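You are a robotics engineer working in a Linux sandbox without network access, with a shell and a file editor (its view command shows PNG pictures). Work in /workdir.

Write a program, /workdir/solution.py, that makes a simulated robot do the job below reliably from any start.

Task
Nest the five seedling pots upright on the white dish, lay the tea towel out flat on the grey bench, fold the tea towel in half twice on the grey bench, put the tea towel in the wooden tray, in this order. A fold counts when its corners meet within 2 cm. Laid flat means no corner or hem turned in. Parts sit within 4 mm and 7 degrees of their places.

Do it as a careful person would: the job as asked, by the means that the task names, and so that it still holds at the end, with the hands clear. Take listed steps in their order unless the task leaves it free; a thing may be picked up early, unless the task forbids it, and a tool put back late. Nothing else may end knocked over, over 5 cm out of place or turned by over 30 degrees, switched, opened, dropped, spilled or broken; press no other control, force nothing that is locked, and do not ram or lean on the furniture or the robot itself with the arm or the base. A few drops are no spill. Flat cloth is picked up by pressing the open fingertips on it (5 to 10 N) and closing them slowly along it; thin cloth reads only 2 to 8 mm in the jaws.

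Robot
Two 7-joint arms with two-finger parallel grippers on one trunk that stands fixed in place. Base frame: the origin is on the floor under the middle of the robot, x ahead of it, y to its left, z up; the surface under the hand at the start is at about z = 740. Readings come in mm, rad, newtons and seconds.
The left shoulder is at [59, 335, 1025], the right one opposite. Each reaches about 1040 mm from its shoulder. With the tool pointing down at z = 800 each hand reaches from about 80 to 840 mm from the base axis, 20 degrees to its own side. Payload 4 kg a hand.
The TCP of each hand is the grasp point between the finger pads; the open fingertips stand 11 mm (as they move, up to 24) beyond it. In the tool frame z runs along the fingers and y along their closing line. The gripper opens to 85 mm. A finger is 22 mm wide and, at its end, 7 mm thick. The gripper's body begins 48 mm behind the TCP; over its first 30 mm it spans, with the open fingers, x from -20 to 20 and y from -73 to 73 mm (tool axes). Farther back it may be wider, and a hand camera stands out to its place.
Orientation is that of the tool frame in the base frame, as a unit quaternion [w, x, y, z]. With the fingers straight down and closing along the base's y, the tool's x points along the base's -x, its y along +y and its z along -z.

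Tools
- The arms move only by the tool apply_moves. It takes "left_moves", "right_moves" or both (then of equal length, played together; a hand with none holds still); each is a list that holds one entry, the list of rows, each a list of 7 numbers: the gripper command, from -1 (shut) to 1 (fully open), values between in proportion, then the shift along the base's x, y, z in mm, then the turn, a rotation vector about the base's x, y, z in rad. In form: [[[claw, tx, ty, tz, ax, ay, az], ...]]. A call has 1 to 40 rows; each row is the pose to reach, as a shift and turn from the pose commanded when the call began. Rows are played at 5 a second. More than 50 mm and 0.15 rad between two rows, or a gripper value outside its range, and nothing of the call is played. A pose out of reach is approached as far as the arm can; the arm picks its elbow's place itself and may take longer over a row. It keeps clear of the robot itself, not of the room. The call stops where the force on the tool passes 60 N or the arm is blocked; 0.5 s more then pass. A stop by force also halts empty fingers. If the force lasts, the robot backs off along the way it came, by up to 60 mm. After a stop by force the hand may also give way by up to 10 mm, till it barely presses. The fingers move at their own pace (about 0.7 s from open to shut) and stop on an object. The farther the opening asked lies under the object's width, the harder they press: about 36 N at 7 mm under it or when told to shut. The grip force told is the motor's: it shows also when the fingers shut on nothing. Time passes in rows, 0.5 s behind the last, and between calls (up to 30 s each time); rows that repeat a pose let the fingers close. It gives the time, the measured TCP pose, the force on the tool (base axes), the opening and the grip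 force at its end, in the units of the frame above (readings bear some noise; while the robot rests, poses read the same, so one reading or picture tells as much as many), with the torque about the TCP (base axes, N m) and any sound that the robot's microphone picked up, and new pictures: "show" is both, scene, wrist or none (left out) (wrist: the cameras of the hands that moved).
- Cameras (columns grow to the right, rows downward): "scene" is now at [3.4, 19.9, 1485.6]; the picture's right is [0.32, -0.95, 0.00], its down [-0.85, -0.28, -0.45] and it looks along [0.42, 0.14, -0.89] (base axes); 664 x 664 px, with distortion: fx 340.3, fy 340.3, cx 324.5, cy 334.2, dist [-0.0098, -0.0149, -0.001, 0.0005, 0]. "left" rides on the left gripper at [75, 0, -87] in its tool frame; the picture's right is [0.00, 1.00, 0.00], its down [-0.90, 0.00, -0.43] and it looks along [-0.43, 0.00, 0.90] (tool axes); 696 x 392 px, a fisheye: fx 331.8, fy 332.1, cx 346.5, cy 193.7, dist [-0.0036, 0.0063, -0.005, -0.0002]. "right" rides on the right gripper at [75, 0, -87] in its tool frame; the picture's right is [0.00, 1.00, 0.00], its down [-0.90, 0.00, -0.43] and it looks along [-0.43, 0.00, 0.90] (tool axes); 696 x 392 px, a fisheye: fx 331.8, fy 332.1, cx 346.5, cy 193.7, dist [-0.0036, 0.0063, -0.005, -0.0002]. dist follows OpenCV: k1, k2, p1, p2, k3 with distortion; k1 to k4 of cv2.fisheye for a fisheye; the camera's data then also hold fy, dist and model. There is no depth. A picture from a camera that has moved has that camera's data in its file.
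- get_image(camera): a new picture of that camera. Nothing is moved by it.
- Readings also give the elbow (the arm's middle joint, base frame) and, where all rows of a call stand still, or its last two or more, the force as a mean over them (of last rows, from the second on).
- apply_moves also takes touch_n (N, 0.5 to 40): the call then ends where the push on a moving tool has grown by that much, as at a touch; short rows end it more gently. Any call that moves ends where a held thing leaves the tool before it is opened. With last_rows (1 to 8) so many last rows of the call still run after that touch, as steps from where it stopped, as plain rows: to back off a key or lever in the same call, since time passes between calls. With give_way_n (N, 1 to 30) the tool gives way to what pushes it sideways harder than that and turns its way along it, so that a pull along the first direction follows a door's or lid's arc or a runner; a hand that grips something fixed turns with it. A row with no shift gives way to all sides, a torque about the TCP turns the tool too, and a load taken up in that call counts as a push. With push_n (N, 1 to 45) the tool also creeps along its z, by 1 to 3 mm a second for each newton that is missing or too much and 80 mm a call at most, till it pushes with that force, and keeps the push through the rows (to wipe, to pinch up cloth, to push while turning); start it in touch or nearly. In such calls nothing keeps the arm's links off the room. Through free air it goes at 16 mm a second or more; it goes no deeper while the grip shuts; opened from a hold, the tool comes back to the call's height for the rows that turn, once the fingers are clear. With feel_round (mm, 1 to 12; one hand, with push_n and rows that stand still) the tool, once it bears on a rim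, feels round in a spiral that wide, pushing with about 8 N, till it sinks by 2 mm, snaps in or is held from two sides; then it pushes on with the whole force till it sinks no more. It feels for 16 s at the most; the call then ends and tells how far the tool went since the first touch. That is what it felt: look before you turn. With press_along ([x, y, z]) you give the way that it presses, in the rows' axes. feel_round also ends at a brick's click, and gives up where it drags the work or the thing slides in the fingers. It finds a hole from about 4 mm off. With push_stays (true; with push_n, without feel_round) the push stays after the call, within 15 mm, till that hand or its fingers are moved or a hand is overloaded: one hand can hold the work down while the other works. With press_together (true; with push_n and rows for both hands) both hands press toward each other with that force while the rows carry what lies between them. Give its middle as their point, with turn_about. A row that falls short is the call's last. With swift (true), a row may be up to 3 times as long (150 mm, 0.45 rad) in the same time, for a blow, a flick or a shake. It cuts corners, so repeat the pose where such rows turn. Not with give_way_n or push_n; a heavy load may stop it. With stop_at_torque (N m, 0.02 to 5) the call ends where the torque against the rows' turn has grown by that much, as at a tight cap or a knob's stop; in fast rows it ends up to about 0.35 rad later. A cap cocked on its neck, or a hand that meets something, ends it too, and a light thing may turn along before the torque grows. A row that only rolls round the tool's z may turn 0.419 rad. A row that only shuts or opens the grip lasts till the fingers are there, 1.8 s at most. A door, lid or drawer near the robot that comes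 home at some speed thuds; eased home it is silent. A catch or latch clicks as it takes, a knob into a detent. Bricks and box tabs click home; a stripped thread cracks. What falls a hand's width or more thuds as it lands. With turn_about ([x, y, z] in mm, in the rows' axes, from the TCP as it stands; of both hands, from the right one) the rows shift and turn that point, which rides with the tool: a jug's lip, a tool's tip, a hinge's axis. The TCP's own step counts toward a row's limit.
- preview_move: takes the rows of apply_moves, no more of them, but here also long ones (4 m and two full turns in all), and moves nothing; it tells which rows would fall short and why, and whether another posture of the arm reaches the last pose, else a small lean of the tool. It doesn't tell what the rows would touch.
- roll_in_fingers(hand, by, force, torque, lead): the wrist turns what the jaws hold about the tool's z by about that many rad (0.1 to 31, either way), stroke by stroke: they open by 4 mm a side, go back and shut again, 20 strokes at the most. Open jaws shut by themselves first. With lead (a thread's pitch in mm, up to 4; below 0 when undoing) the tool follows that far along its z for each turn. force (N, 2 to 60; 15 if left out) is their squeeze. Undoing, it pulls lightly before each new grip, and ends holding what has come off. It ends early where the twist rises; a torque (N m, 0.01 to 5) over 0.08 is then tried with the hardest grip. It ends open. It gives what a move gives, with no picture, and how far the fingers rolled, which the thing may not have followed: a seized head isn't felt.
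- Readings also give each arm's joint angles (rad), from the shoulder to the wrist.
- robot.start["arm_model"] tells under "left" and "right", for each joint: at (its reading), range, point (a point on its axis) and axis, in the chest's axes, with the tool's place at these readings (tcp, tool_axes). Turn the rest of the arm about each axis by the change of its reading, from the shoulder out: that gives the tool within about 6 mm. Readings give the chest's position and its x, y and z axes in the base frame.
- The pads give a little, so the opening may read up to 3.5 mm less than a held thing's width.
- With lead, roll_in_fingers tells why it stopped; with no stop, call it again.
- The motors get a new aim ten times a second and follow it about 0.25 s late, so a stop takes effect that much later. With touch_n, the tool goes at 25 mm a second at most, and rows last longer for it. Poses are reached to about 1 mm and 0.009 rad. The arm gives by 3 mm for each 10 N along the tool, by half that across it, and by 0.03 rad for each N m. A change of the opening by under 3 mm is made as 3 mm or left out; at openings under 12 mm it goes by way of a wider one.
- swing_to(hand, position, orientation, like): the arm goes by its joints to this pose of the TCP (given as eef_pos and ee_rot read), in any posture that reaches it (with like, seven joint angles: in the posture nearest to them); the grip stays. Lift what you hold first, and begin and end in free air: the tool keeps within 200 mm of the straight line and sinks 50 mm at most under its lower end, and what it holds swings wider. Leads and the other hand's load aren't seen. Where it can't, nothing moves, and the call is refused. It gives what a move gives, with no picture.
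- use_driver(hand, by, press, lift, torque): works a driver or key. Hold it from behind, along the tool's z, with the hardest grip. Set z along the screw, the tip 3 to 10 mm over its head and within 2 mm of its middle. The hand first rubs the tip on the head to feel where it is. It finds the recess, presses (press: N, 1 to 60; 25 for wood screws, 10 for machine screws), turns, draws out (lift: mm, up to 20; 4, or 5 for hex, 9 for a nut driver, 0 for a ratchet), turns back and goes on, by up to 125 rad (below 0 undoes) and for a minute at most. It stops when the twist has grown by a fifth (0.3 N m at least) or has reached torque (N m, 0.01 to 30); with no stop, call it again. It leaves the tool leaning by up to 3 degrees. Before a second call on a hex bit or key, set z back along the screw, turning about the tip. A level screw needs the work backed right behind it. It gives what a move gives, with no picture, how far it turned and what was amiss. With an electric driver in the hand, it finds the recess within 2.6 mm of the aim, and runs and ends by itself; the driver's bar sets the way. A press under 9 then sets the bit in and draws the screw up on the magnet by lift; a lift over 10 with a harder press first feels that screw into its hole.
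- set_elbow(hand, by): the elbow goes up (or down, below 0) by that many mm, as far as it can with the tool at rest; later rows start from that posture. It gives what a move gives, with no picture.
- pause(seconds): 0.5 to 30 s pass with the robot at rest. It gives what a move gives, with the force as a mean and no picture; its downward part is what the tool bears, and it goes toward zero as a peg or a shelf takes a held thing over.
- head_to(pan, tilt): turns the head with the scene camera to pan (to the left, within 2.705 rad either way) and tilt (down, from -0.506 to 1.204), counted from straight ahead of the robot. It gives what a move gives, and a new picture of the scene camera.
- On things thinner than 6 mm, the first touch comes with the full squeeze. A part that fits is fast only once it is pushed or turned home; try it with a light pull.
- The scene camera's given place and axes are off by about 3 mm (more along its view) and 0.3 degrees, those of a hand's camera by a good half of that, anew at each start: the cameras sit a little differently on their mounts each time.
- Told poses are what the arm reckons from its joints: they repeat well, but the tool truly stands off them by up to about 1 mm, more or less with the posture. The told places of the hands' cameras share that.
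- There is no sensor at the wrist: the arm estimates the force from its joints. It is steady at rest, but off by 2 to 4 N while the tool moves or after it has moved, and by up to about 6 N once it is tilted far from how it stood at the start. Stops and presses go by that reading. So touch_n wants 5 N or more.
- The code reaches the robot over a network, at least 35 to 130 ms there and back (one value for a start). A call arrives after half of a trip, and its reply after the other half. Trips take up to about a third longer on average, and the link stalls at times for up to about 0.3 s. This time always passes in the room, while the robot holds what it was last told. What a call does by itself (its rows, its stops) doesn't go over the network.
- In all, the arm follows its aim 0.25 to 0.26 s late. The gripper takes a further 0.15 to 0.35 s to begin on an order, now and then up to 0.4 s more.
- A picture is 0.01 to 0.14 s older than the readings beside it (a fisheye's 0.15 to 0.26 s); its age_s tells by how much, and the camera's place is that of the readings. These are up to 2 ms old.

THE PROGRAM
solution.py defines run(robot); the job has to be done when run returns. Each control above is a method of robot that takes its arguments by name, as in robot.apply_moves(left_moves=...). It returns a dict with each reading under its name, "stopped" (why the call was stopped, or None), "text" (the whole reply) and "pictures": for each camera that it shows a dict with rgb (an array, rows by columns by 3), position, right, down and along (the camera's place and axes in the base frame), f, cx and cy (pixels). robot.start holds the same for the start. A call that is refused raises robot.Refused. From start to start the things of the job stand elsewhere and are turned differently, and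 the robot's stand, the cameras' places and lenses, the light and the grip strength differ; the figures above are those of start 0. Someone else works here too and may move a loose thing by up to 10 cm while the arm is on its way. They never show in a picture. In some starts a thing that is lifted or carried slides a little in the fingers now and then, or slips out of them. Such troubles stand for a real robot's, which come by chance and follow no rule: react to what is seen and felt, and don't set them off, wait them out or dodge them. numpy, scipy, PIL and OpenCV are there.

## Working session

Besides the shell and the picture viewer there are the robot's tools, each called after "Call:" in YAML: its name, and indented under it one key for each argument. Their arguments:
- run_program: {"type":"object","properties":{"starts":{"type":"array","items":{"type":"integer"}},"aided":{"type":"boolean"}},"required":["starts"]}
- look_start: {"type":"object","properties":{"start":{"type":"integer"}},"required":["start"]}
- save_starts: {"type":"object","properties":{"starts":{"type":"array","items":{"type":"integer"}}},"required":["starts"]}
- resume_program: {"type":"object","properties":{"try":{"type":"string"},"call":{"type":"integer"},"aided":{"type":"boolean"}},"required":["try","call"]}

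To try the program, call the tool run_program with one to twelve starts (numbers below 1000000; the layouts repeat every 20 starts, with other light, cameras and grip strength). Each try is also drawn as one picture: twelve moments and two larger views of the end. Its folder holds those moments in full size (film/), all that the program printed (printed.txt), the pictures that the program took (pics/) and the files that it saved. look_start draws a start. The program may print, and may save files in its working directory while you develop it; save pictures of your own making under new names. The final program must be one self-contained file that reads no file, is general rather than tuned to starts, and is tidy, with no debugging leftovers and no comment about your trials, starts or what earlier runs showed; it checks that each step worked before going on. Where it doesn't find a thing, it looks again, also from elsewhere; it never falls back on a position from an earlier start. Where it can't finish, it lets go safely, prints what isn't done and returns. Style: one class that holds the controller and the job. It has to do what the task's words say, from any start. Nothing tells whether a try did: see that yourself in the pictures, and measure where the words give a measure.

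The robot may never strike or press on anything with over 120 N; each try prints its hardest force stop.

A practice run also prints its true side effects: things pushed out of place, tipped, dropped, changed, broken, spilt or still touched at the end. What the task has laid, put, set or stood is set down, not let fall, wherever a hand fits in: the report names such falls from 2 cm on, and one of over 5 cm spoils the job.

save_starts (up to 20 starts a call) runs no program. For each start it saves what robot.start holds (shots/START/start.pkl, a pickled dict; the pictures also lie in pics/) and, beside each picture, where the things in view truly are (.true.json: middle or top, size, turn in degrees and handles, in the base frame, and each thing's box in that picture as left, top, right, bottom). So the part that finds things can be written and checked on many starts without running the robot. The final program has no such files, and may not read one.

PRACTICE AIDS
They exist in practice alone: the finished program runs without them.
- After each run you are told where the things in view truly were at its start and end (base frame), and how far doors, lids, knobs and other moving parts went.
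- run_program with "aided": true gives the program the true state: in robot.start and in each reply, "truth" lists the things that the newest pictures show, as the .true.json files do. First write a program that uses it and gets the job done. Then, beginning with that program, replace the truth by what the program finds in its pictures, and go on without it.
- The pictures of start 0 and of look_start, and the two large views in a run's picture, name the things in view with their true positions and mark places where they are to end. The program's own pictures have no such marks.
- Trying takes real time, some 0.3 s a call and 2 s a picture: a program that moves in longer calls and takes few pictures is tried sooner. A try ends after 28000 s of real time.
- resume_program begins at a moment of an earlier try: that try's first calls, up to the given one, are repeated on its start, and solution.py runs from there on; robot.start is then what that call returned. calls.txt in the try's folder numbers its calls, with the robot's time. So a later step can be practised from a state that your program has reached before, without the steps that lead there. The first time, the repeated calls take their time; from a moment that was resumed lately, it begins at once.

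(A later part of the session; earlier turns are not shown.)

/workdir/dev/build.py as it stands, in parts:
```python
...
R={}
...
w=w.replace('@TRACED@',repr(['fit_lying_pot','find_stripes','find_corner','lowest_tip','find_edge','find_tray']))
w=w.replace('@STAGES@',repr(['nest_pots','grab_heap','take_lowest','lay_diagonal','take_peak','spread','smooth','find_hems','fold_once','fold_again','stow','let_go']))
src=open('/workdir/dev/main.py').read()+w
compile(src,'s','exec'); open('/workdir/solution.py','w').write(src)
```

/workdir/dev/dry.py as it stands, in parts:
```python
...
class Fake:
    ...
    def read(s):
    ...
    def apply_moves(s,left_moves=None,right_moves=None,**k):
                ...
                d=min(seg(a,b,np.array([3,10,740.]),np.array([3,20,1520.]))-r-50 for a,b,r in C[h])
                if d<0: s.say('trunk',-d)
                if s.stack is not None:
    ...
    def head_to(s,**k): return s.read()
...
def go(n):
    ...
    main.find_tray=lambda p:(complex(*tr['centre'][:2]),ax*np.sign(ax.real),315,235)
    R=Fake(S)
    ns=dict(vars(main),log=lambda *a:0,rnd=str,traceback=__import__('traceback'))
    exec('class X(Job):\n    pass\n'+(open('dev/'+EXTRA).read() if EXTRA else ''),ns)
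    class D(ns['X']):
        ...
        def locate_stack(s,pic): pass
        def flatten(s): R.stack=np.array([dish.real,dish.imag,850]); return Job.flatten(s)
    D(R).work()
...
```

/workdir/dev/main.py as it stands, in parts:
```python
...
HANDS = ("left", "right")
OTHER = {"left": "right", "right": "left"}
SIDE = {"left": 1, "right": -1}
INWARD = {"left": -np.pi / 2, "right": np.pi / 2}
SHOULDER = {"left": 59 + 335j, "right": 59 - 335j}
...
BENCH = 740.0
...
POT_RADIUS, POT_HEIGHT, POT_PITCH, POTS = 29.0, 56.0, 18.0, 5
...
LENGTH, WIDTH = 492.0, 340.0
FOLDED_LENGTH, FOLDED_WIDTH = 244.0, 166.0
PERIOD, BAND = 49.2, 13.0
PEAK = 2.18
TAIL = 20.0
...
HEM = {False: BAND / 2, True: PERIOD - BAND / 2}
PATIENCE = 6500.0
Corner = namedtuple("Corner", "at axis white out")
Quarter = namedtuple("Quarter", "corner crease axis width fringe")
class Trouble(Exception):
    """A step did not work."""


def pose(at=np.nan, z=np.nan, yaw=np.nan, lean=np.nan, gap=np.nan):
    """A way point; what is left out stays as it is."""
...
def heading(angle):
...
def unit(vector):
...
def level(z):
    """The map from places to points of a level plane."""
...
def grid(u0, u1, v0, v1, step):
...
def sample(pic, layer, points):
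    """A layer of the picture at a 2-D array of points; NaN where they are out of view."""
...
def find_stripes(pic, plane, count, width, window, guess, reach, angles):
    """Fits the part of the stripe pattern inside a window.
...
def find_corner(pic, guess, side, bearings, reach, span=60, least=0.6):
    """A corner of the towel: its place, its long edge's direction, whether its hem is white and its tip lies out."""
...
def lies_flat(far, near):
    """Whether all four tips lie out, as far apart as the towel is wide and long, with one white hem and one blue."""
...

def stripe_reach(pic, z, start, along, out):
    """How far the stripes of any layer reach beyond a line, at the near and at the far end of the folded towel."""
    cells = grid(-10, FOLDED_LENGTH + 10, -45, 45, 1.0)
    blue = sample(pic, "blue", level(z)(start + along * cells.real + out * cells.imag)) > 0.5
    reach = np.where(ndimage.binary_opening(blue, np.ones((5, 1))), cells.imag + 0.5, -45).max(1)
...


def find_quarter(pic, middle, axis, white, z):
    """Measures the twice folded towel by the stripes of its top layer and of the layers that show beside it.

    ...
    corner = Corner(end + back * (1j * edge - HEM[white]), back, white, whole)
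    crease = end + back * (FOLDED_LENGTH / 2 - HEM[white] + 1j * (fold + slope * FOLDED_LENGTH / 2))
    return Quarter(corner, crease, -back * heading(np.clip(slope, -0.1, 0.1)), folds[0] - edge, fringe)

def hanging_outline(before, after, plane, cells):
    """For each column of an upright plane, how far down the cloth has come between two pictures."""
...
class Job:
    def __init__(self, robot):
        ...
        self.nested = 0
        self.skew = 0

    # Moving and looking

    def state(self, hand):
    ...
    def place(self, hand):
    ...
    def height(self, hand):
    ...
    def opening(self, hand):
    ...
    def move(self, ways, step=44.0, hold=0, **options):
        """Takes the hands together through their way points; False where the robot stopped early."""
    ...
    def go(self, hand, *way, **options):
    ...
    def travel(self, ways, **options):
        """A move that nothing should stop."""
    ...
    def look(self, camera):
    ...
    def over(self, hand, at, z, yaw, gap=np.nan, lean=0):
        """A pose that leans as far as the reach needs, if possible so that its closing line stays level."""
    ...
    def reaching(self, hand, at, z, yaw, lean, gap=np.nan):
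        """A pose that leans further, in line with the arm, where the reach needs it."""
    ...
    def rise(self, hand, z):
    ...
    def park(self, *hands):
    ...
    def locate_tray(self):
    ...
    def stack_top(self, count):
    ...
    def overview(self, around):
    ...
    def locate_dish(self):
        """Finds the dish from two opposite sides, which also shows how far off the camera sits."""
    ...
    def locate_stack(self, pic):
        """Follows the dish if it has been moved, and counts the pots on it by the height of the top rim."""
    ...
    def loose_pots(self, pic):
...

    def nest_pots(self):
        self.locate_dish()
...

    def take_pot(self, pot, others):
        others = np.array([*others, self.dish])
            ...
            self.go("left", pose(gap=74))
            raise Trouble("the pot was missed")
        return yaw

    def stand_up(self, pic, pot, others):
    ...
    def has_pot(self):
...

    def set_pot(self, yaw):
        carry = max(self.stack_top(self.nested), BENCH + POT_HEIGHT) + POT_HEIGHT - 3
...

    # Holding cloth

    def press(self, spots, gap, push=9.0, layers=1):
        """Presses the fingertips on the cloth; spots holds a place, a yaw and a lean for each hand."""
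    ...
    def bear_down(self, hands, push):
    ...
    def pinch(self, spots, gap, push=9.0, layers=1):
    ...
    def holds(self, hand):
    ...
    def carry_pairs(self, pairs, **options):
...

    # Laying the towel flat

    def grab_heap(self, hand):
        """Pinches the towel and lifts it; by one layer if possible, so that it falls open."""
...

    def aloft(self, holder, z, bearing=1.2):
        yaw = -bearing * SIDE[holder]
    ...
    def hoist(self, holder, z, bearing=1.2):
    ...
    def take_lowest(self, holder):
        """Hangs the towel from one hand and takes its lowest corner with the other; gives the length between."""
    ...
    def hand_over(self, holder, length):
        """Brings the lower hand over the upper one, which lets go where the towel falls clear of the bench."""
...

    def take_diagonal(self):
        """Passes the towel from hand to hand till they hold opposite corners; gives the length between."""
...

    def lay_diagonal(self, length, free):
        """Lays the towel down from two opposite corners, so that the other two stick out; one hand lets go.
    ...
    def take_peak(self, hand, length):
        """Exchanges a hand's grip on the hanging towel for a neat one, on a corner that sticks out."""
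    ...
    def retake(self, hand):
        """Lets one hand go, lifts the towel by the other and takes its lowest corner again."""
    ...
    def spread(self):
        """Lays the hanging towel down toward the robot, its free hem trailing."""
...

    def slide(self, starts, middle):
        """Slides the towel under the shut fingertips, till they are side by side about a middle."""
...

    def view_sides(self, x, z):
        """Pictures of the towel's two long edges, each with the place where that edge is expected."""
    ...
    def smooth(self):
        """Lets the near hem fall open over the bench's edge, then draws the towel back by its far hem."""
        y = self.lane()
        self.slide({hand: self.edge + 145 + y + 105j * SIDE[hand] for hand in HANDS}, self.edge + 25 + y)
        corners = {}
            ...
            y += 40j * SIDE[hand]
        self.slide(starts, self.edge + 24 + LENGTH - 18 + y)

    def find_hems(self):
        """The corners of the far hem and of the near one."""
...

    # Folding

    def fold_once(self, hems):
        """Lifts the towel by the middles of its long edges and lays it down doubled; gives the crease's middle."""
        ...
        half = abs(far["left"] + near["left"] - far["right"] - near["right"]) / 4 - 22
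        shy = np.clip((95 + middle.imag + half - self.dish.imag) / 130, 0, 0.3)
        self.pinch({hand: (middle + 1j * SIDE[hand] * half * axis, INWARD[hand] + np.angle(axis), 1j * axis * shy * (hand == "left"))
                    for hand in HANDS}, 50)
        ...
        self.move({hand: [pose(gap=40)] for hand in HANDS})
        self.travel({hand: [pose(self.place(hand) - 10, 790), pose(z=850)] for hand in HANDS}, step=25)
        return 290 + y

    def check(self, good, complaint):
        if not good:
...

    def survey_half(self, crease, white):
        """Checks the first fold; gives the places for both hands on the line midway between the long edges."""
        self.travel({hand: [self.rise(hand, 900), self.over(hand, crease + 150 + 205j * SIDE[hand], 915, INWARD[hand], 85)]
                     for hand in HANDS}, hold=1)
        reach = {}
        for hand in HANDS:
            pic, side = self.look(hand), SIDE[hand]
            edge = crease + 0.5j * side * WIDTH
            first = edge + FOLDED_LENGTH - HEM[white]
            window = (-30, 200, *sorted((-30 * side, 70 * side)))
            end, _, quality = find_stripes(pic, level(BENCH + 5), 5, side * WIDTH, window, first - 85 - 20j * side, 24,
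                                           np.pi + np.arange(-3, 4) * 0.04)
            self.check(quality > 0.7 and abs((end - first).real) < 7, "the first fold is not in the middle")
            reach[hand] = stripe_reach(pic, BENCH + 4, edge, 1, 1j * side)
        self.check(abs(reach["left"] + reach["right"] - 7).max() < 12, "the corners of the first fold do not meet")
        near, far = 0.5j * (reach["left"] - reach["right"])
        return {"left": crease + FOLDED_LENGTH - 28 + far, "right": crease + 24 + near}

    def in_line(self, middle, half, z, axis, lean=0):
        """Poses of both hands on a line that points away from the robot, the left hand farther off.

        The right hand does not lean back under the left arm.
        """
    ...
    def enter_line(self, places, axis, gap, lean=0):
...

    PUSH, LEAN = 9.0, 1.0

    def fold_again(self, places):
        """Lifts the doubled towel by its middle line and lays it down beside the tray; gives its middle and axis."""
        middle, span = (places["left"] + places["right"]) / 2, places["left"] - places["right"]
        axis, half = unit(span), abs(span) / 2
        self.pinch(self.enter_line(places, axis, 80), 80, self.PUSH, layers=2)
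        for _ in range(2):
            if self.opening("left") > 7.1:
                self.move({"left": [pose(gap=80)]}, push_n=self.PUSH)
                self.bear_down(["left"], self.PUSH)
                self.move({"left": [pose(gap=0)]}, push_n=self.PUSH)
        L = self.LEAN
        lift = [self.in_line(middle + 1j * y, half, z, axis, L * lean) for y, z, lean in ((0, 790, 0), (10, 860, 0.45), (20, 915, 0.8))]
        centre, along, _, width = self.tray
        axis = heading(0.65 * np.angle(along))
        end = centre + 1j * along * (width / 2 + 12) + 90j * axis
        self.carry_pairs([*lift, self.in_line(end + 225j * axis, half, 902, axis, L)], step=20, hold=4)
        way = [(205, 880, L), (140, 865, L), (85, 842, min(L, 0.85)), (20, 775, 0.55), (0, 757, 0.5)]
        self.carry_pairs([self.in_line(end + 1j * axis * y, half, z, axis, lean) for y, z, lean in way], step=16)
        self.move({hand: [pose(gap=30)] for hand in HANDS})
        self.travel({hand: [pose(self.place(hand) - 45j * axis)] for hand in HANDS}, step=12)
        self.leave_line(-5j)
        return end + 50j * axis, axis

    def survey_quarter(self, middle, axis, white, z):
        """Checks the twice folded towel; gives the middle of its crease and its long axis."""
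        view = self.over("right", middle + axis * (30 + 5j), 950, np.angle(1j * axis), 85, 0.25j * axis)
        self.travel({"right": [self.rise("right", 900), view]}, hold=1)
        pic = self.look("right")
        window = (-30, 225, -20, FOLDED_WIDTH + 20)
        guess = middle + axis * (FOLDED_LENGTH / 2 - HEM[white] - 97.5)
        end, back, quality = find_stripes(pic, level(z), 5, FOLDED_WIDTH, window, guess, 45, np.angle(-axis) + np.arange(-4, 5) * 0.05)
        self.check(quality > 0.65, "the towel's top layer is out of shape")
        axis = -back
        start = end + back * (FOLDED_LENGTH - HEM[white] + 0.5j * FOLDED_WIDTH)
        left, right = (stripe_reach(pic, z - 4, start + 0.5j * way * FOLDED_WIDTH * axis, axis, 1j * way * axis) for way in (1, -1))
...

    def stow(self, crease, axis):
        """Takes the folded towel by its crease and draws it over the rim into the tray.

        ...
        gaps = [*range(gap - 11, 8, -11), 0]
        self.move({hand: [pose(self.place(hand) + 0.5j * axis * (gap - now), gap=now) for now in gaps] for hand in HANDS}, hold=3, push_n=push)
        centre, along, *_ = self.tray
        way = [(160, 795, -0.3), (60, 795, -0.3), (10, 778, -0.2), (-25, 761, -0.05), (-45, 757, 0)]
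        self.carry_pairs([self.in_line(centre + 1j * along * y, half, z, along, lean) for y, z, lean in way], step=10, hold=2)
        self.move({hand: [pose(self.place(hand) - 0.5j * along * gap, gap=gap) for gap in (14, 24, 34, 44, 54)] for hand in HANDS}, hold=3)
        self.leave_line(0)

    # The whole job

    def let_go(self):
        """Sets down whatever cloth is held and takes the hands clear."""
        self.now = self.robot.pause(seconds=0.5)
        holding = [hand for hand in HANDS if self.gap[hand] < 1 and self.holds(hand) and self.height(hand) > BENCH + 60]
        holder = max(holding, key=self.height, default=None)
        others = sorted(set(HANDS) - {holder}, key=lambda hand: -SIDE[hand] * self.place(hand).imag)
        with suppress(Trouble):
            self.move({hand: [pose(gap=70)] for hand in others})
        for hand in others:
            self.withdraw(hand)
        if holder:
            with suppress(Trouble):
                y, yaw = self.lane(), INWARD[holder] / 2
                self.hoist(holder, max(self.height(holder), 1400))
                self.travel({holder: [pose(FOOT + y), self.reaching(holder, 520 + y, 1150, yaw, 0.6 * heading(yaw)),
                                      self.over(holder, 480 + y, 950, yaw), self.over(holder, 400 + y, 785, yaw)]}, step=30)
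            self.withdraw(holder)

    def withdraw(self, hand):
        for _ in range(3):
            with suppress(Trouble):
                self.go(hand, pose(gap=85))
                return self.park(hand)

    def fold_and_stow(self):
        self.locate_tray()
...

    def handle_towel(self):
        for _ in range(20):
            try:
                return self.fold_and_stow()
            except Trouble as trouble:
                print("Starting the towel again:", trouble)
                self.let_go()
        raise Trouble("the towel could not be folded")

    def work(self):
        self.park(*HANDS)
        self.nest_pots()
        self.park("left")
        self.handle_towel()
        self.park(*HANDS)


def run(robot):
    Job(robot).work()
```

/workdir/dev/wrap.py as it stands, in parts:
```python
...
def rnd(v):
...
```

```bash
cd /workdir && cp dev/main.py dev/main_v12.py && cat > /tmp/edit1.py <<'EOF'
import re
s=open('/workdir/dev/main.py').read()
def rep(a,b):
    global s
    assert s.count(a)==1,(s.count(a),a)
    s=s.replace(a,b)
def between(a,b,new):
    global s
    i=s.index(a); j=s.index(b,i) if b else len(s)
    s=s[:i]+new+s[j:]

rep('''    """A step did not work."""
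''','''    """A step did not work. It may name a corner of the towel by which to begin again."""

    def __init__(self, text, corner=None):
        super().__init__(text)
        self.corner = corner
''')
rep("1j * (fold + slope * FOLDED_LENGTH / 2))","1j * (fold + 2.5 + slope * FOLDED_LENGTH / 2))")
rep('''        self.skew = 0

''','''        self.skew = 0
        self.folded = False

''')

between("    def nest_pots(self):","    def take_pot(self",'''    def survey_stack(self):
        if not self.nested:
            return self.locate_dish()
        z, yaw = self.stack_top(POTS) + 50, -np.pi / 2
        self.travel({"left": [self.rise("left", z), pose(self.dish - 55 * heading(yaw), z, yaw, 0, 85)]}, hold=1)
        try:
            self.locate_stack(self.look("left"))
        except Trouble:
            self.locate_stack(self.overview(self.dish - 50j))

    def nest_pots(self):
        pots = []
        for attempt in range(4 * POTS):
            try:
                if not pots or self.nested == POTS:
                    self.survey_stack()
                    if self.nested == POTS:
                        return
                    around = self.dish - 70 + 50j + (attempt > 0) * 110 * heading(attempt)
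                    pots = self.loose_pots(self.overview(around))
                if pots:
                    self.set_pot(*self.take_pot(pots.pop(0), pots))
            except Trouble as trouble:
                print("Trying a pot again:", trouble)
                pots = []
        raise Trouble("not all pots could be nested")

''')
rep('''            raise Trouble("the pot was missed")
        return yaw
''','''            raise Trouble("the pot was missed")
        return pot, yaw
''')
between("    def set_pot(self, yaw):","    # Holding cloth",'''    def set_pot(self, source, yaw):
        """Nests the held pot; it goes back where it came from if the stack is not found."""
        carry = max(self.stack_top(self.nested), BENCH + POT_HEIGHT) + POT_HEIGHT - 3
        self.travel({"left": [pose(z=carry), pose(self.dish - 55 * heading(yaw), carry, yaw, 0)]}, hold=1)
        if not self.has_pot():
            raise Trouble("the pot slipped out")
        try:
            self.locate_stack(self.look("left"))
        except Trouble:
            self.lower_pot(source, BENCH + POT_HEIGHT, yaw)
            raise
        self.lower_pot(self.dish, self.stack_top(self.nested + 1), yaw)
        self.nested += 1

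    def lower_pot(self, at, rim, yaw):
        self.travel({"left": [self.over("left", at, self.height("left"), yaw)]})
        self.go("left", self.over("left", at, rim - 21, yaw), step=5, touch_n=5)
        self.go("left", pose(gap=72))
        self.travel({"left": [pose(z=rim + 28)]})

''')

rep('''    # Laying the towel flat
''','''    def shy(self, at):
        """How far the left hand has to lean at a place to keep clear of the pots."""
        return np.clip((95 + at.imag - self.dish.imag) / 130, 0, 0.3)

    # Laying the towel flat
''')
between("    def grab_heap(self, hand):","    def aloft(self",'''    def grab_corner(self, corner):
        """Pinches a corner of the top layer with the left hand; False if it does not get that layer alone."""
        inward = -1j * corner.axis * np.sign(corner.axis.real)
        at, yaw, gap = corner.at + 28 * corner.axis + 26 * inward, np.angle(inward), 36
        self.travel({"left": [self.over("left", at, 930, yaw, gap)]})
        self.pinch({"left": (at, yaw, -inward * self.shy(at))}, gap, 8, 6 if self.folded else 1)
        if self.holds("left") and self.opening("left") < 3.3:
            return True
        self.go("left", pose(gap=gap))
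        self.park("left")
        return False

    def grab_heap(self):
        """Pinches the towel with the left hand; a folded one by one layer if possible, so that it falls open."""
        cells = grid(self.edge, 760, -450, 700, 3.0)
        for pan, nod in ((0.1, 1.0), (0.6, 1.1), (-0.4, 1.1)):
            self.now = self.robot.head_to(pan=pan, tilt=nod)
            spots = cells[sample(self.look("scene"), "blue", level(BENCH + 20)(cells)) > 0.5]
            if len(spots) > 20:
                break
        else:
            raise Trouble("the towel does not show")
        for shift, gap in ((0, 34), (25 + 25j, 30), (0, 60))[0 if self.folded else 2:]:
            at = spots[abs(spots - spots.mean() - shift).argmin()]
            *above, low = (self.over("left", at, z, -np.pi / 4, gap)
                           for z in (min(self.height("left"), 930), 830, BENCH - 8))
            self.travel({"left": above})
            self.go("left", low, step=5, touch_n=5)
            self.move({"left": [pose(gap=0)]}, push_n=7)
            if gap == 60 or self.holds("left") and self.opening("left") < 3.1:
                return
            self.go("left", pose(z=self.height("left") + 12), pose(gap=gap), pose(z=830), hold=1)

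    def lift(self, hand):
        """Lifts the towel, and draws it away from the pots as it does so."""
        at = self.place(hand)
        at -= 1j * max(at.imag + 190 - self.dish.imag, 0)
        self.carry({hand: [pose(at, 950), pose(z=1150, lean=0.7 * unit(at - SHOULDER[hand]))]}, step=35)

''')
between("    def take_diagonal(self):","    def lay_diagonal(",'''    def take_diagonal(self, length):
        """Passes the towel from hand to hand till they hold opposite corners; gives the length between."""
        holder = "left"
        for turn in range(4):
            self.hand_over(holder, length)
            holder = OTHER[holder]
            length = self.take_lowest(holder)
            if length > 546 - 12 * turn:
                return length
            if turn and length < 420:
                break
        raise Trouble("the towel does not hang open")

''')
between("    def slide(self, starts, middle):","    def view_sides(",'''    def slide(self, starts, goals):
        """Slides the towel along under the shut fingertips."""
        self.press({hand: (starts[hand], 0, 0) for hand in HANDS}, 0, push=6)
        self.move({hand: [self.reaching(hand, goals[hand], self.height(hand), 0, 0)] for hand in HANDS}, step=10, push_n=6)
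        self.travel({hand: [pose(z=800)] for hand in HANDS}, step=20)

    def slide_abreast(self, starts, middle):
        half = abs(starts["left"] - starts["right"]) / 2 + 1
        self.slide(starts, {hand: middle + 1j * SIDE[hand] * half for hand in HANDS})

''')
rep("self.slide({hand: self.edge + 145","self.slide_abreast({hand: self.edge + 145")
rep("self.slide(starts, self.edge + 24","self.slide_abreast(starts, self.edge + 24")
between("    def find_hems(self):","    # Folding",'''    def survey_flat(self):
        """Checks that the towel lies flat; gives the corners of its far hem and of its near one."""
        views = self.view_sides(self.edge + 18 + LENGTH / 2, 960)
        hems = [{hand: find_corner(pic, middle + way * 220, way * SIDE[hand], np.angle(-way) + np.arange(-7, 8) * 0.06, 100)
                 for hand, (pic, middle) in views.items()} for way in (1, -1)]
        if not lies_flat(*hems):
            raise Trouble("the towel does not lie flat", next((hem["left"] for hem in hems if hem["left"].out), None))
        return hems

    def straighten(self, hems):
        """Draws the shorter diagonal out if the towel lies askew; gives the hems as they then lie."""
        diagonals = [{"left": a["left"].at, "right": b["right"].at} for a, b in (hems, hems[::-1])]
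        lengths = [abs(ends["left"] - ends["right"]) for ends in diagonals]
        if np.ptp(lengths) < 7:
            return hems
        ends = diagonals[np.argmin(lengths)]
        out = {hand: unit(ends[hand] - ends[OTHER[hand]]) for hand in HANDS}
        self.slide({hand: ends[hand] - 50 * out[hand] for hand in HANDS},
                   {hand: ends[hand] - (45 - np.ptp(lengths) / 3) * out[hand] for hand in HANDS})
        return self.survey_flat()

    def flatten(self, corner):
        """Gets two corners of a hem neatly into the hands and lays the towel out from them; gives its hems."""
        neat = corner is not None and self.grab_corner(corner)
        if not neat:
            self.grab_heap()
        self.lift("left")
        self.folded = False
        length = self.take_lowest("left")
        if not neat or length < 500:
            self.take_peak("left", self.take_diagonal(length))
            length = self.retake("right")
        self.take_peak("right", length)
        self.spread()
        self.smooth()
        return self.straighten(self.survey_flat())

''')
rep("        shy = np.clip((95 + middle.imag + half - self.dish.imag) / 130, 0, 0.3)\n","        shy = self.shy(middle + 1j * half)\n")
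rep('''        self.travel({hand: [pose(self.place(hand) - 10, 790), pose(z=850)] for hand in HANDS}, step=25)
        return 290 + y
''','''        self.travel({hand: [pose(self.place(hand) - 10, 790), pose(z=850)] for hand in HANDS}, step=25)
        self.folded = True
        return 290 + y
''')
between("    def check(self, good","    def in_line(",'''    def survey_half(self, crease, white):
        """Checks the first fold; gives the places for both hands on the line midway between the long edges."""
        self.travel({hand: [self.rise(hand, 900), self.over(hand, crease + 150 + 205j * SIDE[hand], 915, INWARD[hand], 85)]
                     for hand in HANDS}, hold=1)
        corners, reach = {}, {}
        for hand, side in SIDE.items():
            pic, edge = self.look(hand), crease + 0.5j * side * WIDTH
            window = (-30, 200, *sorted((-30 * side, 70 * side)))
            guess = edge + FOLDED_LENGTH - HEM[white] - 85 - 20j * side
            end, axis, quality = find_stripes(pic, level(BENCH + 5), 5, side * WIDTH, window, guess, 24,
                                              np.pi + np.arange(-3, 4) * 0.04)
            if quality < 0.7:
                raise Trouble("the towel's top layer is out of shape", corners.get("left"))
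            corners[hand] = Corner(end - axis * HEM[white], axis, white, True)
            reach[hand] = stripe_reach(pic, BENCH + 4, edge, 1j * side)
        uneven = max(abs((corner.at - crease).real - FOLDED_LENGTH) for corner in corners.values())
        if uneven > 7 or abs(reach["left"] + reach["right"] - 7).max() > 14:
            raise Trouble("the corners of the first fold do not meet", corners["left"])
        near, far = 0.5j * (reach["left"] - reach["right"])
        return {"left": crease + FOLDED_LENGTH - 28 + far, "right": crease + 24 + near}

''')
rep("def stripe_reach(pic, z, start, along, out):","def stripe_reach(pic, z, start, out):")
rep("level(z)(start + along * cells.real + out * cells.imag)","level(z)(start + cells.real + out * cells.imag)")
between("    PUSH, LEAN = 9.0, 1.0","    def stow(self",'''    def fold_again(self, places):
        """Lifts the doubled towel by its middle line and lays it down beside the tray; gives its middle and axis."""
        middle, span = (places["left"] + places["right"]) / 2, places["left"] - places["right"]
        axis, half = unit(span), abs(span) / 2
        self.pinch(self.enter_line(places, axis, 80), 80, layers=2)
        lift = [self.in_line(middle + 1j * y, half, z, axis, lean) for y, z, lean in ((0, 790, 0), (10, 860, 0.45), (20, 915, 0.8))]
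        centre, along, _, width = self.tray
        axis = heading(0.65 * np.angle(along))
        end = centre + 1j * along * (width / 2 + 12) + 90j * axis
        self.carry_pairs([*lift, self.in_line(end + 225j * axis, half, 902, axis, 1.0)], step=20, hold=4)
        way = [(205, 880, 1.0), (140, 865, 1.0), (85, 842, 0.85), (20, 775, 0.55), (0, 757, 0.5)]
        self.carry_pairs([self.in_line(end + 1j * axis * y, half, z, axis, lean) for y, z, lean in way], step=16)
        self.move({hand: [pose(gap=30)] for hand in HANDS})
        self.travel({hand: [pose(self.place(hand) - 45j * axis)] for hand in HANDS}, step=12)
        self.leave_line(-5j)
        return end + (6 + 40j) * axis, axis

    def survey_quarter(self, middle, axis, white, z):
        view = self.over("right", middle + axis * (28 + 10j), 950, np.angle(1j * axis), 85, 0.25j * axis)
        self.travel({"right": [self.rise("right", 900), view]}, hold=1)
        return find_quarter(self.look("right"), middle, axis, white, z)

    def fold(self, hems):
        """Folds the flat towel twice on the bench; gives its measures."""
        white = hems[0]["left"].white
        places = self.survey_half(self.fold_once(hems), white)
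        quarter = self.survey_quarter(*self.fold_again(places), white, BENCH + 11)
        if not (corners_meet(quarter) and quarter.fringe.imag >= 3):
            raise Trouble("the corners of the second fold do not meet", quarter.corner)
        return quarter

    # The tray

''')
rep('''    def stow(self, crease, axis):
        """Takes''','''    def draw_in(self, crease, axis):
        """Takes''')
rep('''hold=3, push_n=push)
        centre, along, *_ = self.tray
''','''hold=3, push_n=push)
        if not all(map(self.holds, HANDS)):
            raise Trouble("the folded towel was missed")
        centre, along, *_ = self.tray
''')
rep('''        self.leave_line(0)

''','''        self.leave_line(0)

    def square_up(self, quarter):
        """Slides the towel across the tray, till the side of the tray lines its open edges up; gives the shift."""
        centre, along, *_ = self.tray
        at = quarter.crease + quarter.axis * (45 + 32j)
        shift = along * 1j * (TRAY_INSIDE / 2 - 8 - ((quarter.corner.at - centre) / along).imag)
        self.travel({"right": [self.over("right", at, z, np.angle(1j * quarter.axis), 85) for z in (820, BENCH + 12)]})
        self.bear_down(["right"], 8)
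        self.go("right", pose(self.place("right") + shift), step=6, push_n=8)
        self.travel({"right": [pose(z=800)]}, step=20)
        return shift

    def stow(self, quarter):
        """Puts the folded towel in the tray, and checks that its corners still meet there."""
        self.park(*HANDS)
        self.locate_tray()
        self.draw_in(quarter.crease, quarter.axis)
        centre, along, *_ = self.tray
        middle, white, z = centre + (-8 + 2j) * along, quarter.corner.white, BENCH + 17
        quarter = self.survey_quarter(middle, along, white, z)
        if quarter.fringe.imag > 12:
            quarter = self.survey_quarter(middle + self.square_up(quarter), along, white, z)
        if not corners_meet(quarter):
            raise Trouble("the corners do not meet in the tray", quarter.corner)

''')
rep("PERIOD, BAND = 49.2, 13.0\n","TRAY_INSIDE = 223.0\nPERIOD, BAND = 49.2, 13.0\n")
rep('''def hanging_outline(''','''def corners_meet(quarter):
    """Whether the lower layers end close to the top corner: none sticks out far, and none can hide far under it."""
    return quarter.corner.out and abs(quarter.fringe) <= 15 and quarter.width <= WIDTH / 2 + 2


def hanging_outline(''')
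between("    def fold_and_stow(self):",None,'''    def handle_towel(self):
        """Lays the towel out, folds it and stows it; where a check fails, it is shaken out and begun again."""
        corner = None
        while self.now["time_s"] < PATIENCE:
            try:
                self.locate_tray()
                return self.stow(self.fold(self.flatten(corner)))
            except Trouble as trouble:
                print("Starting the towel again:", trouble)
                corner = trouble.corner
                self.let_go()
        raise Trouble("the time has run out")

    def work(self):
        steps = [("nesting the pots", self.nest_pots),
                 ("laying out, folding and stowing the towel", self.handle_towel),
                 ("the last check of the pots", self.nest_pots)]
        try:
            self.park(*HANDS)
            while steps:
                steps[0][1]()
                steps.pop(0)
                self.park(*HANDS)
        except (Trouble, self.robot.Refused) as trouble:
            print("Not done:", "; ".join(name for name, _ in steps) or "parking the hands", f"({trouble})")
            self.let_go()


def run(robot):
    Job(robot).work()
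''')
open('/workdir/dev/main.py','w').write(s)
EOF
python /tmp/edit1.py && python -c "
import sys; sys.path.insert(0,'dev'); import main" && python -m pyflakes dev/main.py 2>/dev/null; grep -h "take_lowest\|== retake" runs/027_*/*/log.txt 2>/dev/null | head -5; ls runs | tail -15; cat dev/seq.sh; cat dev/qtest.py
```

```text
026_start133
026_start134
026_start137
027_start140
027_start141
027_start142
027_start143
027_start144
027_start148
027_start149
027_start150
027_start152
027_start153
027_start154
027_start157
for d in "$@"; do echo "${d#runs/}: $(grep -E '^==' $d/log.txt | sed -E 's/== //; s/ after call.*//; s/take_lowest\((.).*/T\1/; s/lay_diagonal\(([0-9]+)[^,]*(, (.))?.*/D\1\3/; s/take_peak.*//; s/grab_heap.*/G/; s/spread.*/S/; s/smooth.*//; s/find_hems.*//; s/pinch_hem.*/H/; s/let_go.*Trouble:(.*)/[\1]/; s/let_go.*/[]/; s/fold_once.*/F1/; s/fold_again.*/F2/; s/stow.*/ST/; s/survey.*//; s/nest_pots.*/N/' | tr '\n' ' ' | tr -s ' ')"; done
import sys,pickle; sys.path.insert(0,'dev')
import numpy as np
from main import *
S=pickle.load(open('/tmp/qset.pkl','rb'))
for s in sorted(S,key=lambda s:(s['z'],s['spread'])):
    c=s['c']; z=(c[:,0]+1j*c[:,1]); axis=s['axis']; o=(z-z[0])/axis
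    g=(z[0]-s['middle'])/axis
    mid=s['middle']-(8*axis if s['z']>755 else 0)
    if abs(g-122-83j)>35: mid=z[0]-axis*(122+80j)
    try: q=find_quarter(s['pic'],mid,axis,s['white'],s['z'])
    except Trouble:
        if s['spread']<21: print('%-14s%s%s %2.0f'%(s['name'],'BW'[s['white']],'bt'[s['z']>755],s['spread']),'shape')
        continue
    if abs(q.fringe)>17.5 and s['spread']>22: continue
    e=(z[0]-q.corner.at)/axis
    print('%-14s%s%s %2.0f'%(s['name'],'BW'[s['white']],'bt'[s['z']>755],s['spread']),' '.join('%3.0f%+3.0fj'%(x.real,x.imag) for x in o[1:]),'w%3.0f fr %2.0f %2.0f'%(q.width,q.fringe.real,q.fringe.imag),'' if q.corner.out else 'EAR','err %.0f %.0f'%(e.real,e.imag) if abs(e)>5 else '')
```

```bash
cd /workdir && cat > dev/x16.py <<'EOF'
    watch = DRY = False
    LAST = 1000
    order = []

    def c(self):
        return self.own[:, 0] + 1j * self.own[:, 1]

    def let_go(self):
        log("== let_go", traceback.format_exc().splitlines()[-1], f"t={self.now['time_s']:.0f}")
        Job.let_go(self)
        if self.now["time_s"] > self.LAST:
            raise KeyError("enough")

    def handle_towel(self):
        try:
            Job.handle_towel(self)
        except KeyError:
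            pass

    def stow(self, quarter):
        log("== stow")
        Job.stow(self, quarter)
        log("SUCCESS", self.now["time_s"])
        if not self.DRY and self.now["time_s"] < self.LAST - 150:
            raise Trouble("done", self.last.corner)

    def grab_corner(self, corner):
        log("== grab_corner")
        out = Job.grab_corner(self, corner)
        log("GRAB", out, "folded", self.folded, rnd(corner.at), "true off", rnd(abs(self.c() - corner.at).min()))
        return out

    def take_lowest(self, holder):
        log(f"== take_lowest({holder}")
        out = Job.take_lowest(self, holder)
        log("LENGTH", holder, rnd(out), self.opening("left"), self.opening("right"))
        return out

    def survey_flat(self):
        log("== survey_flat")
        tag = "FLAT2" if self.watch else "FLAT1"
        try:
            hems = Job.survey_flat(self)
            far, near = hems
            seen = abs(far["left"].at - near["right"].at) - abs(far["right"].at - near["left"].at)
            return hems
        except Trouble as t:
            seen = str(t)
            raise
        finally:
            c = self.c()
            k = [np.argmax((c * w).real) for w in (1 - 1j, -1 + 1j, 1 + 1j, -1 - 1j)]
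            log(tag, "seen", rnd(seen), "true", rnd(abs(c[k[0]] - c[k[1]]) - abs(c[k[2]] - c[k[3]])), rnd(c[k]), self.own[k, 2].astype(int))

    def straighten(self, hems):
        self.watch = True
        try:
            return Job.straighten(self, hems)
        finally:
            self.watch = False

    def survey_half(self, crease, white):
        log("== survey_half")
        verdict = "pass"
        try:
            return Job.survey_half(self, crease, white)
        except Trouble as t:
            verdict = str(t)
            raise
        finally:
            c = self.c()
            top, bottom = (sorted(k, key=lambda i: c[i].imag) for k in (([1, 2], [0, 3]) if white else ([0, 3], [1, 2])))
            self.order = [top[1], bottom[1], bottom[0], top[0]]
            log("RES1", white, rnd(c[top] - c[bottom]), "top", rnd(c[top]), verdict)

    def pinch(self, spots, gap, push=9.0, layers=1):
        Job.pinch(self, spots, gap, push, layers)
        if layers == 2:
            log("SHUT2", self.opening("left"), self.opening("right"))

    def survey_quarter(self, middle, axis, white, z):
        stage = "RES2" if z < 755 else "RES3"
        log("== survey_quarter", stage, rnd(middle), rnd(axis))
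        q = None
        try:
            q = self.last = Job.survey_quarter(self, middle, axis, white, z)
            return q
        finally:
            c = self.c()[self.order]
            log(stage, "spread", rnd(abs(c[:, None] - c).max()), rnd(np.round((c - c[0]) / axis)[1:]), "z", self.own[self.order, 2].astype(int), "BW"[white],
                *(("fringe", rnd(q.fringe + 1e-3), "w", rnd(q.width), "out", q.corner.out, "MEET" if corners_meet(q) else "no", "T err", rnd((c[0] - q.corner.at) / axis),
                   "T", rnd((q.corner.at - middle) / axis)) if q else ["shape"]))
EOF
sed -i "s/'spread','smooth','find_hems','fold_once','fold_again','stow','let_go'/'spread','smooth','fold_once','fold_again','square_up'/" dev/build.py
python - <<'EOF'
s=open('/workdir/dev/dry.py').read()
s=s.replace("def flatten(s): R.stack=np.array([dish.real,dish.imag,850]); return Job.flatten(s)",
'''def flatten(s,c):
            R.stack=np.array([dish.real,dish.imag,850])
            hems=Job.flatten(s,c)
            s.park(*HANDS)
            cen,al=s.tray[:2]
            for folded,corner in ((0,hems[0]['left']),(0,hems[1]['left']),(1,Corner(534+1j*min(400,dish.imag-55),-1,0,1)),(1,Corner(cen+al*(120+330j),-al,0,1)),(1,Corner(cen+al*(120+100j),-al,0,1))):
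                s.folded=folded; assert s.grab_corner(corner); s.lift('left'); s.hoist('left',1610); s.go('left',s.aloft('left',1200)); s.park('left')
            for d in (9,-9):
                s.view_sides(s.edge+264,960)
                h=[dict(hems[0]),dict(hems[1])]
                for k in HANDS: h[0][k]=h[0][k]._replace(at=h[0][k].at+1j*d)
                s.straighten(h)
            return hems''')
s=s.replace("    R=Fake(S)\n","    main.find_quarter=lambda pic,m,ax,w,z:Quarter(Corner(m+ax*(122+83j),-ax,w,True),m-83j*ax,ax,166,3+13j)\n    R=Fake(S)\n")
s=s.replace("__import__('traceback'))","__import__('traceback'),find_quarter=main.find_quarter)")
open('/workdir/dev/dry.py','w').write(s)
EOF
python dev/build.py x16.py && python dev/dry.py x16.py 8 19 0 3 | grep -v " -[0-9]"
```

```text
8 time 483
19 time 484
    ('swing_to', 51, 'swing left') 1
    ('leave_line', 1079, 'clash back/camera') 12.14
    ('leave_line', 1081, 'clash back/camera') 1.08
    ('enter_line', 1072, 'left short') 10.41
    ('draw_in', 1125, 'clash fore/fore') 17.85
    ('draw_in', 1127, 'clash fore/fore') 4.73
    ('draw_in', 1132, 'clash back/camera') 2.73
    ('draw_in', 1133, 'clash back/camera') 4.98
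0 time 481
    ('swing_to', 51, 'swing left') 1
3 time 482
    ('swing_to', 51, 'swing left') 1
```

```bash
cd /workdir && for n in 1 2 4 5 6 7 9 10 11 12 13 14 15 16 17 18; do (python dev/dry.py x16.py $n | grep -v " -[0-9]" | grep -v swing_to > /tmp/dry_$n.txt) & if (( $(jobs -r | wc -l) >= $(nproc) )); then wait -n; fi; done; wait; for n in 1 2 4 5 6 7 9 10 11 12 13 14 15 16 17 18; do cat /tmp/dry_$n.txt; done; nproc
python - <<'EOF'
import json
for n in range(20):
    T=json.load(open(f'/workdir/shots/{n}/pics/000_left.true.json'))['things']+json.load(open(f'/workdir/shots/{n}/pics/000_scene.true.json'))['things']
    d=[t for t in T if t['name']=='white dish'][0]; tr=[t for t in T if t['name']=='wooden tray'][0]
    print(n,'dish',[round(x) for x in d['centre'][:2]],'tray',[round(x) for x in tr['centre'][:2]],round(tr['yaw']))
EOF
```

```text
1 time 481
    ('lift', 794, 'trunk') 6.09
    ('hoist', 801, 'trunk') 12.58
2 time 482
4 time 483
    ('leave_line', 1079, 'clash back/camera') 7.11
5 time 481
    ('lift', 794, 'trunk') 39.66
    ('hoist', 801, 'trunk') 46.14
6 time 480
7 time 481
9 time 482
    ('lift', 794, 'trunk') 30.16
    ('hoist', 801, 'trunk') 30.51
10 time 482
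    ('lift', 794, 'trunk') 8.14
    ('hoist', 801, 'trunk') 11.5
11 time 483
    ('leave_line', 1079, 'clash back/camera') 5.43
12 time 480
13 time 481
14 time 483
    ('leave_line', 1079, 'clash back/camera') 3.3
15 time 482
16 time 484
    ('fold_again', 1094, 'clash fore/fore') 7.1
    ('fold_again', 1094, 'clash fore/wrist') 4.51
    ('fold_again', 1096, 'clash fore/fore') 0.77
    ('leave_line', 1079, 'clash back/camera') 14.86
    ('leave_line', 1081, 'clash back/camera') 5.67
    ('enter_line', 1072, 'left short') 15.82
    ('draw_in', 1125, 'left short') 7.35
    ('draw_in', 1125, 'clash fore/fore') 24.63
    ('draw_in', 1127, 'clash fore/fore') 11.14
    ('draw_in', 1132, 'clash back/camera') 0.16
    ('draw_in', 1133, 'clash back/camera') 0.24
17 time 480
18 time 480
    ('lift', 794, 'trunk') 30.3
    ('hoist', 801, 'trunk') 30.44
2
0 dish [507, 508] tray [392, -193] -81
1 dish [506, 419] tray [488, -188] -71
2 dish [516, 462] tray [477, -170] -72
3 dish [514, 488] tray [470, -206] -68
4 dish [510, 474] tray [413, -221] -112
5 dish [511, 482] tray [456, -225] -89
6 dish [505, 479] tray [482, -148] -79
7 dish [509, 482] tray [382, -178] -98
8 dish [498, 548] tray [422, -31] -75
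9 dish [508, 472] tray [414, -227] -103
10 dish [512, 497] tray [407, -212] -87
11 dish [511, 464] tray [454, -158] -114
12 dish [508, 472] tray [489, -127] -79
13 dish [506, 463] tray [454, -137] -74
14 dish [504, 430] tray [415, -196] -116
15 dish [509, 488] tray [487, -132] -91
16 dish [509, 449] tray [480, -169] -113
17 dish [511, 481] tray [408, -139] -92
18 dish [505, 456] tray [430, -182] -85
19 dish [506, 476] tray [420, -229] -116
```

```bash
cd /workdir && sed "s/if d<0: s.say('trunk',-d)/if d<0: s.say('trunk',-d); print(h,np.round(s.q[h],2),np.round(s.cmd[h][0]),np.round(geo.fk(h,s.q[h])[2][3]),[round(seg(a,b,np.array([3,10,740.]),np.array([3,20,1520.]))-r-50) for a,b,r in C[h]])/" dev/dry.py > /tmp/dry2.py && python /tmp/dry2.py x16.py 5 | head -30
```

```text
left [-1.6  -0.62 -0.06  2.18 -0.55  1.9   3.03] [ 216.  300. 1113.] [  62.   84. 1366.] [-11, -8, 262, 284, 211, 283]
left [-1.57 -0.7   0.06  2.13 -0.57  1.95  3.03] [ 214.  298. 1141.] [  54.   60. 1348.] [-27, -24, 246, 271, 195, 266]
left [-1.57 -0.76  0.16  2.09 -0.61  2.    3.03] [ 212.  296. 1168.] [  53.   42. 1331.] [-40, -37, 225, 258, 182, 247]
left [-1.5  -0.74  0.08  2.01 -0.69  2.02  2.85] [ 230.  281. 1194.] [  35.   49. 1337.] [-46, -43, 228, 260, 186, 248]
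left [-1.42 -0.71  0.02  1.94 -0.78  2.02  2.65] [ 247.  266. 1219.] [  14.   61. 1345.] [-45, -42, 232, 261, 191, 252]
left [-1.37 -0.67 -0.04  1.87 -0.86  2.02  2.48] [ 265.  252. 1244.] [   2.   76. 1355.] [-38, -35, 236, 264, 200, 256]
left [-1.33 -0.63 -0.11  1.79 -0.93  2.02  2.33] [ 283.  237. 1269.] [  -4.   91. 1365.] [-25, -22, 242, 271, 208, 260]
left [-1.3  -0.58 -0.17  1.72 -1.01  2.02  2.18] [ 300.  222. 1294.] [  -6.  108. 1376.] [-10, -7, 248, 275, 219, 267]
5 time 481
    ('lift', 794, 'trunk') 39.66
    ('hoist', 801, 'trunk') 46.14
    ('swing_to', 51, 'swing left') 1
    ('leave_line', 1079, 'clash back/camera') -6.27
    ('draw_in', 1132, 'clash back/camera') -17.93
    ('draw_in', 1133, 'clash back/camera') -17.84
```

```bash
cd /workdir && python - <<'EOF'
s=open('/workdir/dev/main.py').read()
a='''        """Lifts the towel, and draws it away from the pots as it does so."""
        at = self.place(hand)
        at -= 1j * max(at.imag + 190 - self.dish.imag, 0)
'''
b='''        """Lifts the towel, away from the robot and from the pots."""
        at = complex(max(self.place(hand).real, 400), min(self.place(hand).imag, self.dish.imag - 190))
'''
assert a in s
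open('/workdir/dev/main.py','w').write(s.replace(a,b))
s=open('/workdir/dev/x16.py').read()
s=s.replace('''    def stow(self, quarter):
        log("== stow")
''','''    stowed = False

    def fold(self, hems):
        self.last = None
        try:
            return Job.fold(self, hems)
        except Trouble:
            c = self.c()[self.order]
            if self.last and abs(c[:, None] - c).max() < (21 if self.stowed else 40):
                log("FORCED")
                return self.last
            raise

    def stow(self, quarter):
        log("== stow")
        self.stowed = True
''')
s=s.replace('''            c = self.c()[self.order]
            if self.last and abs''','''            c = self.c()[self.order or [0]]
            if self.last and abs''')
open('/workdir/dev/x16.py','w').write(s)
EOF
python dev/build.py x16.py && python dev/dry.py x16.py 5 9 | grep -v " -[0-9]"
```

```text
5 time 482
    ('swing_to', 51, 'swing left') 1
9 time 482
```

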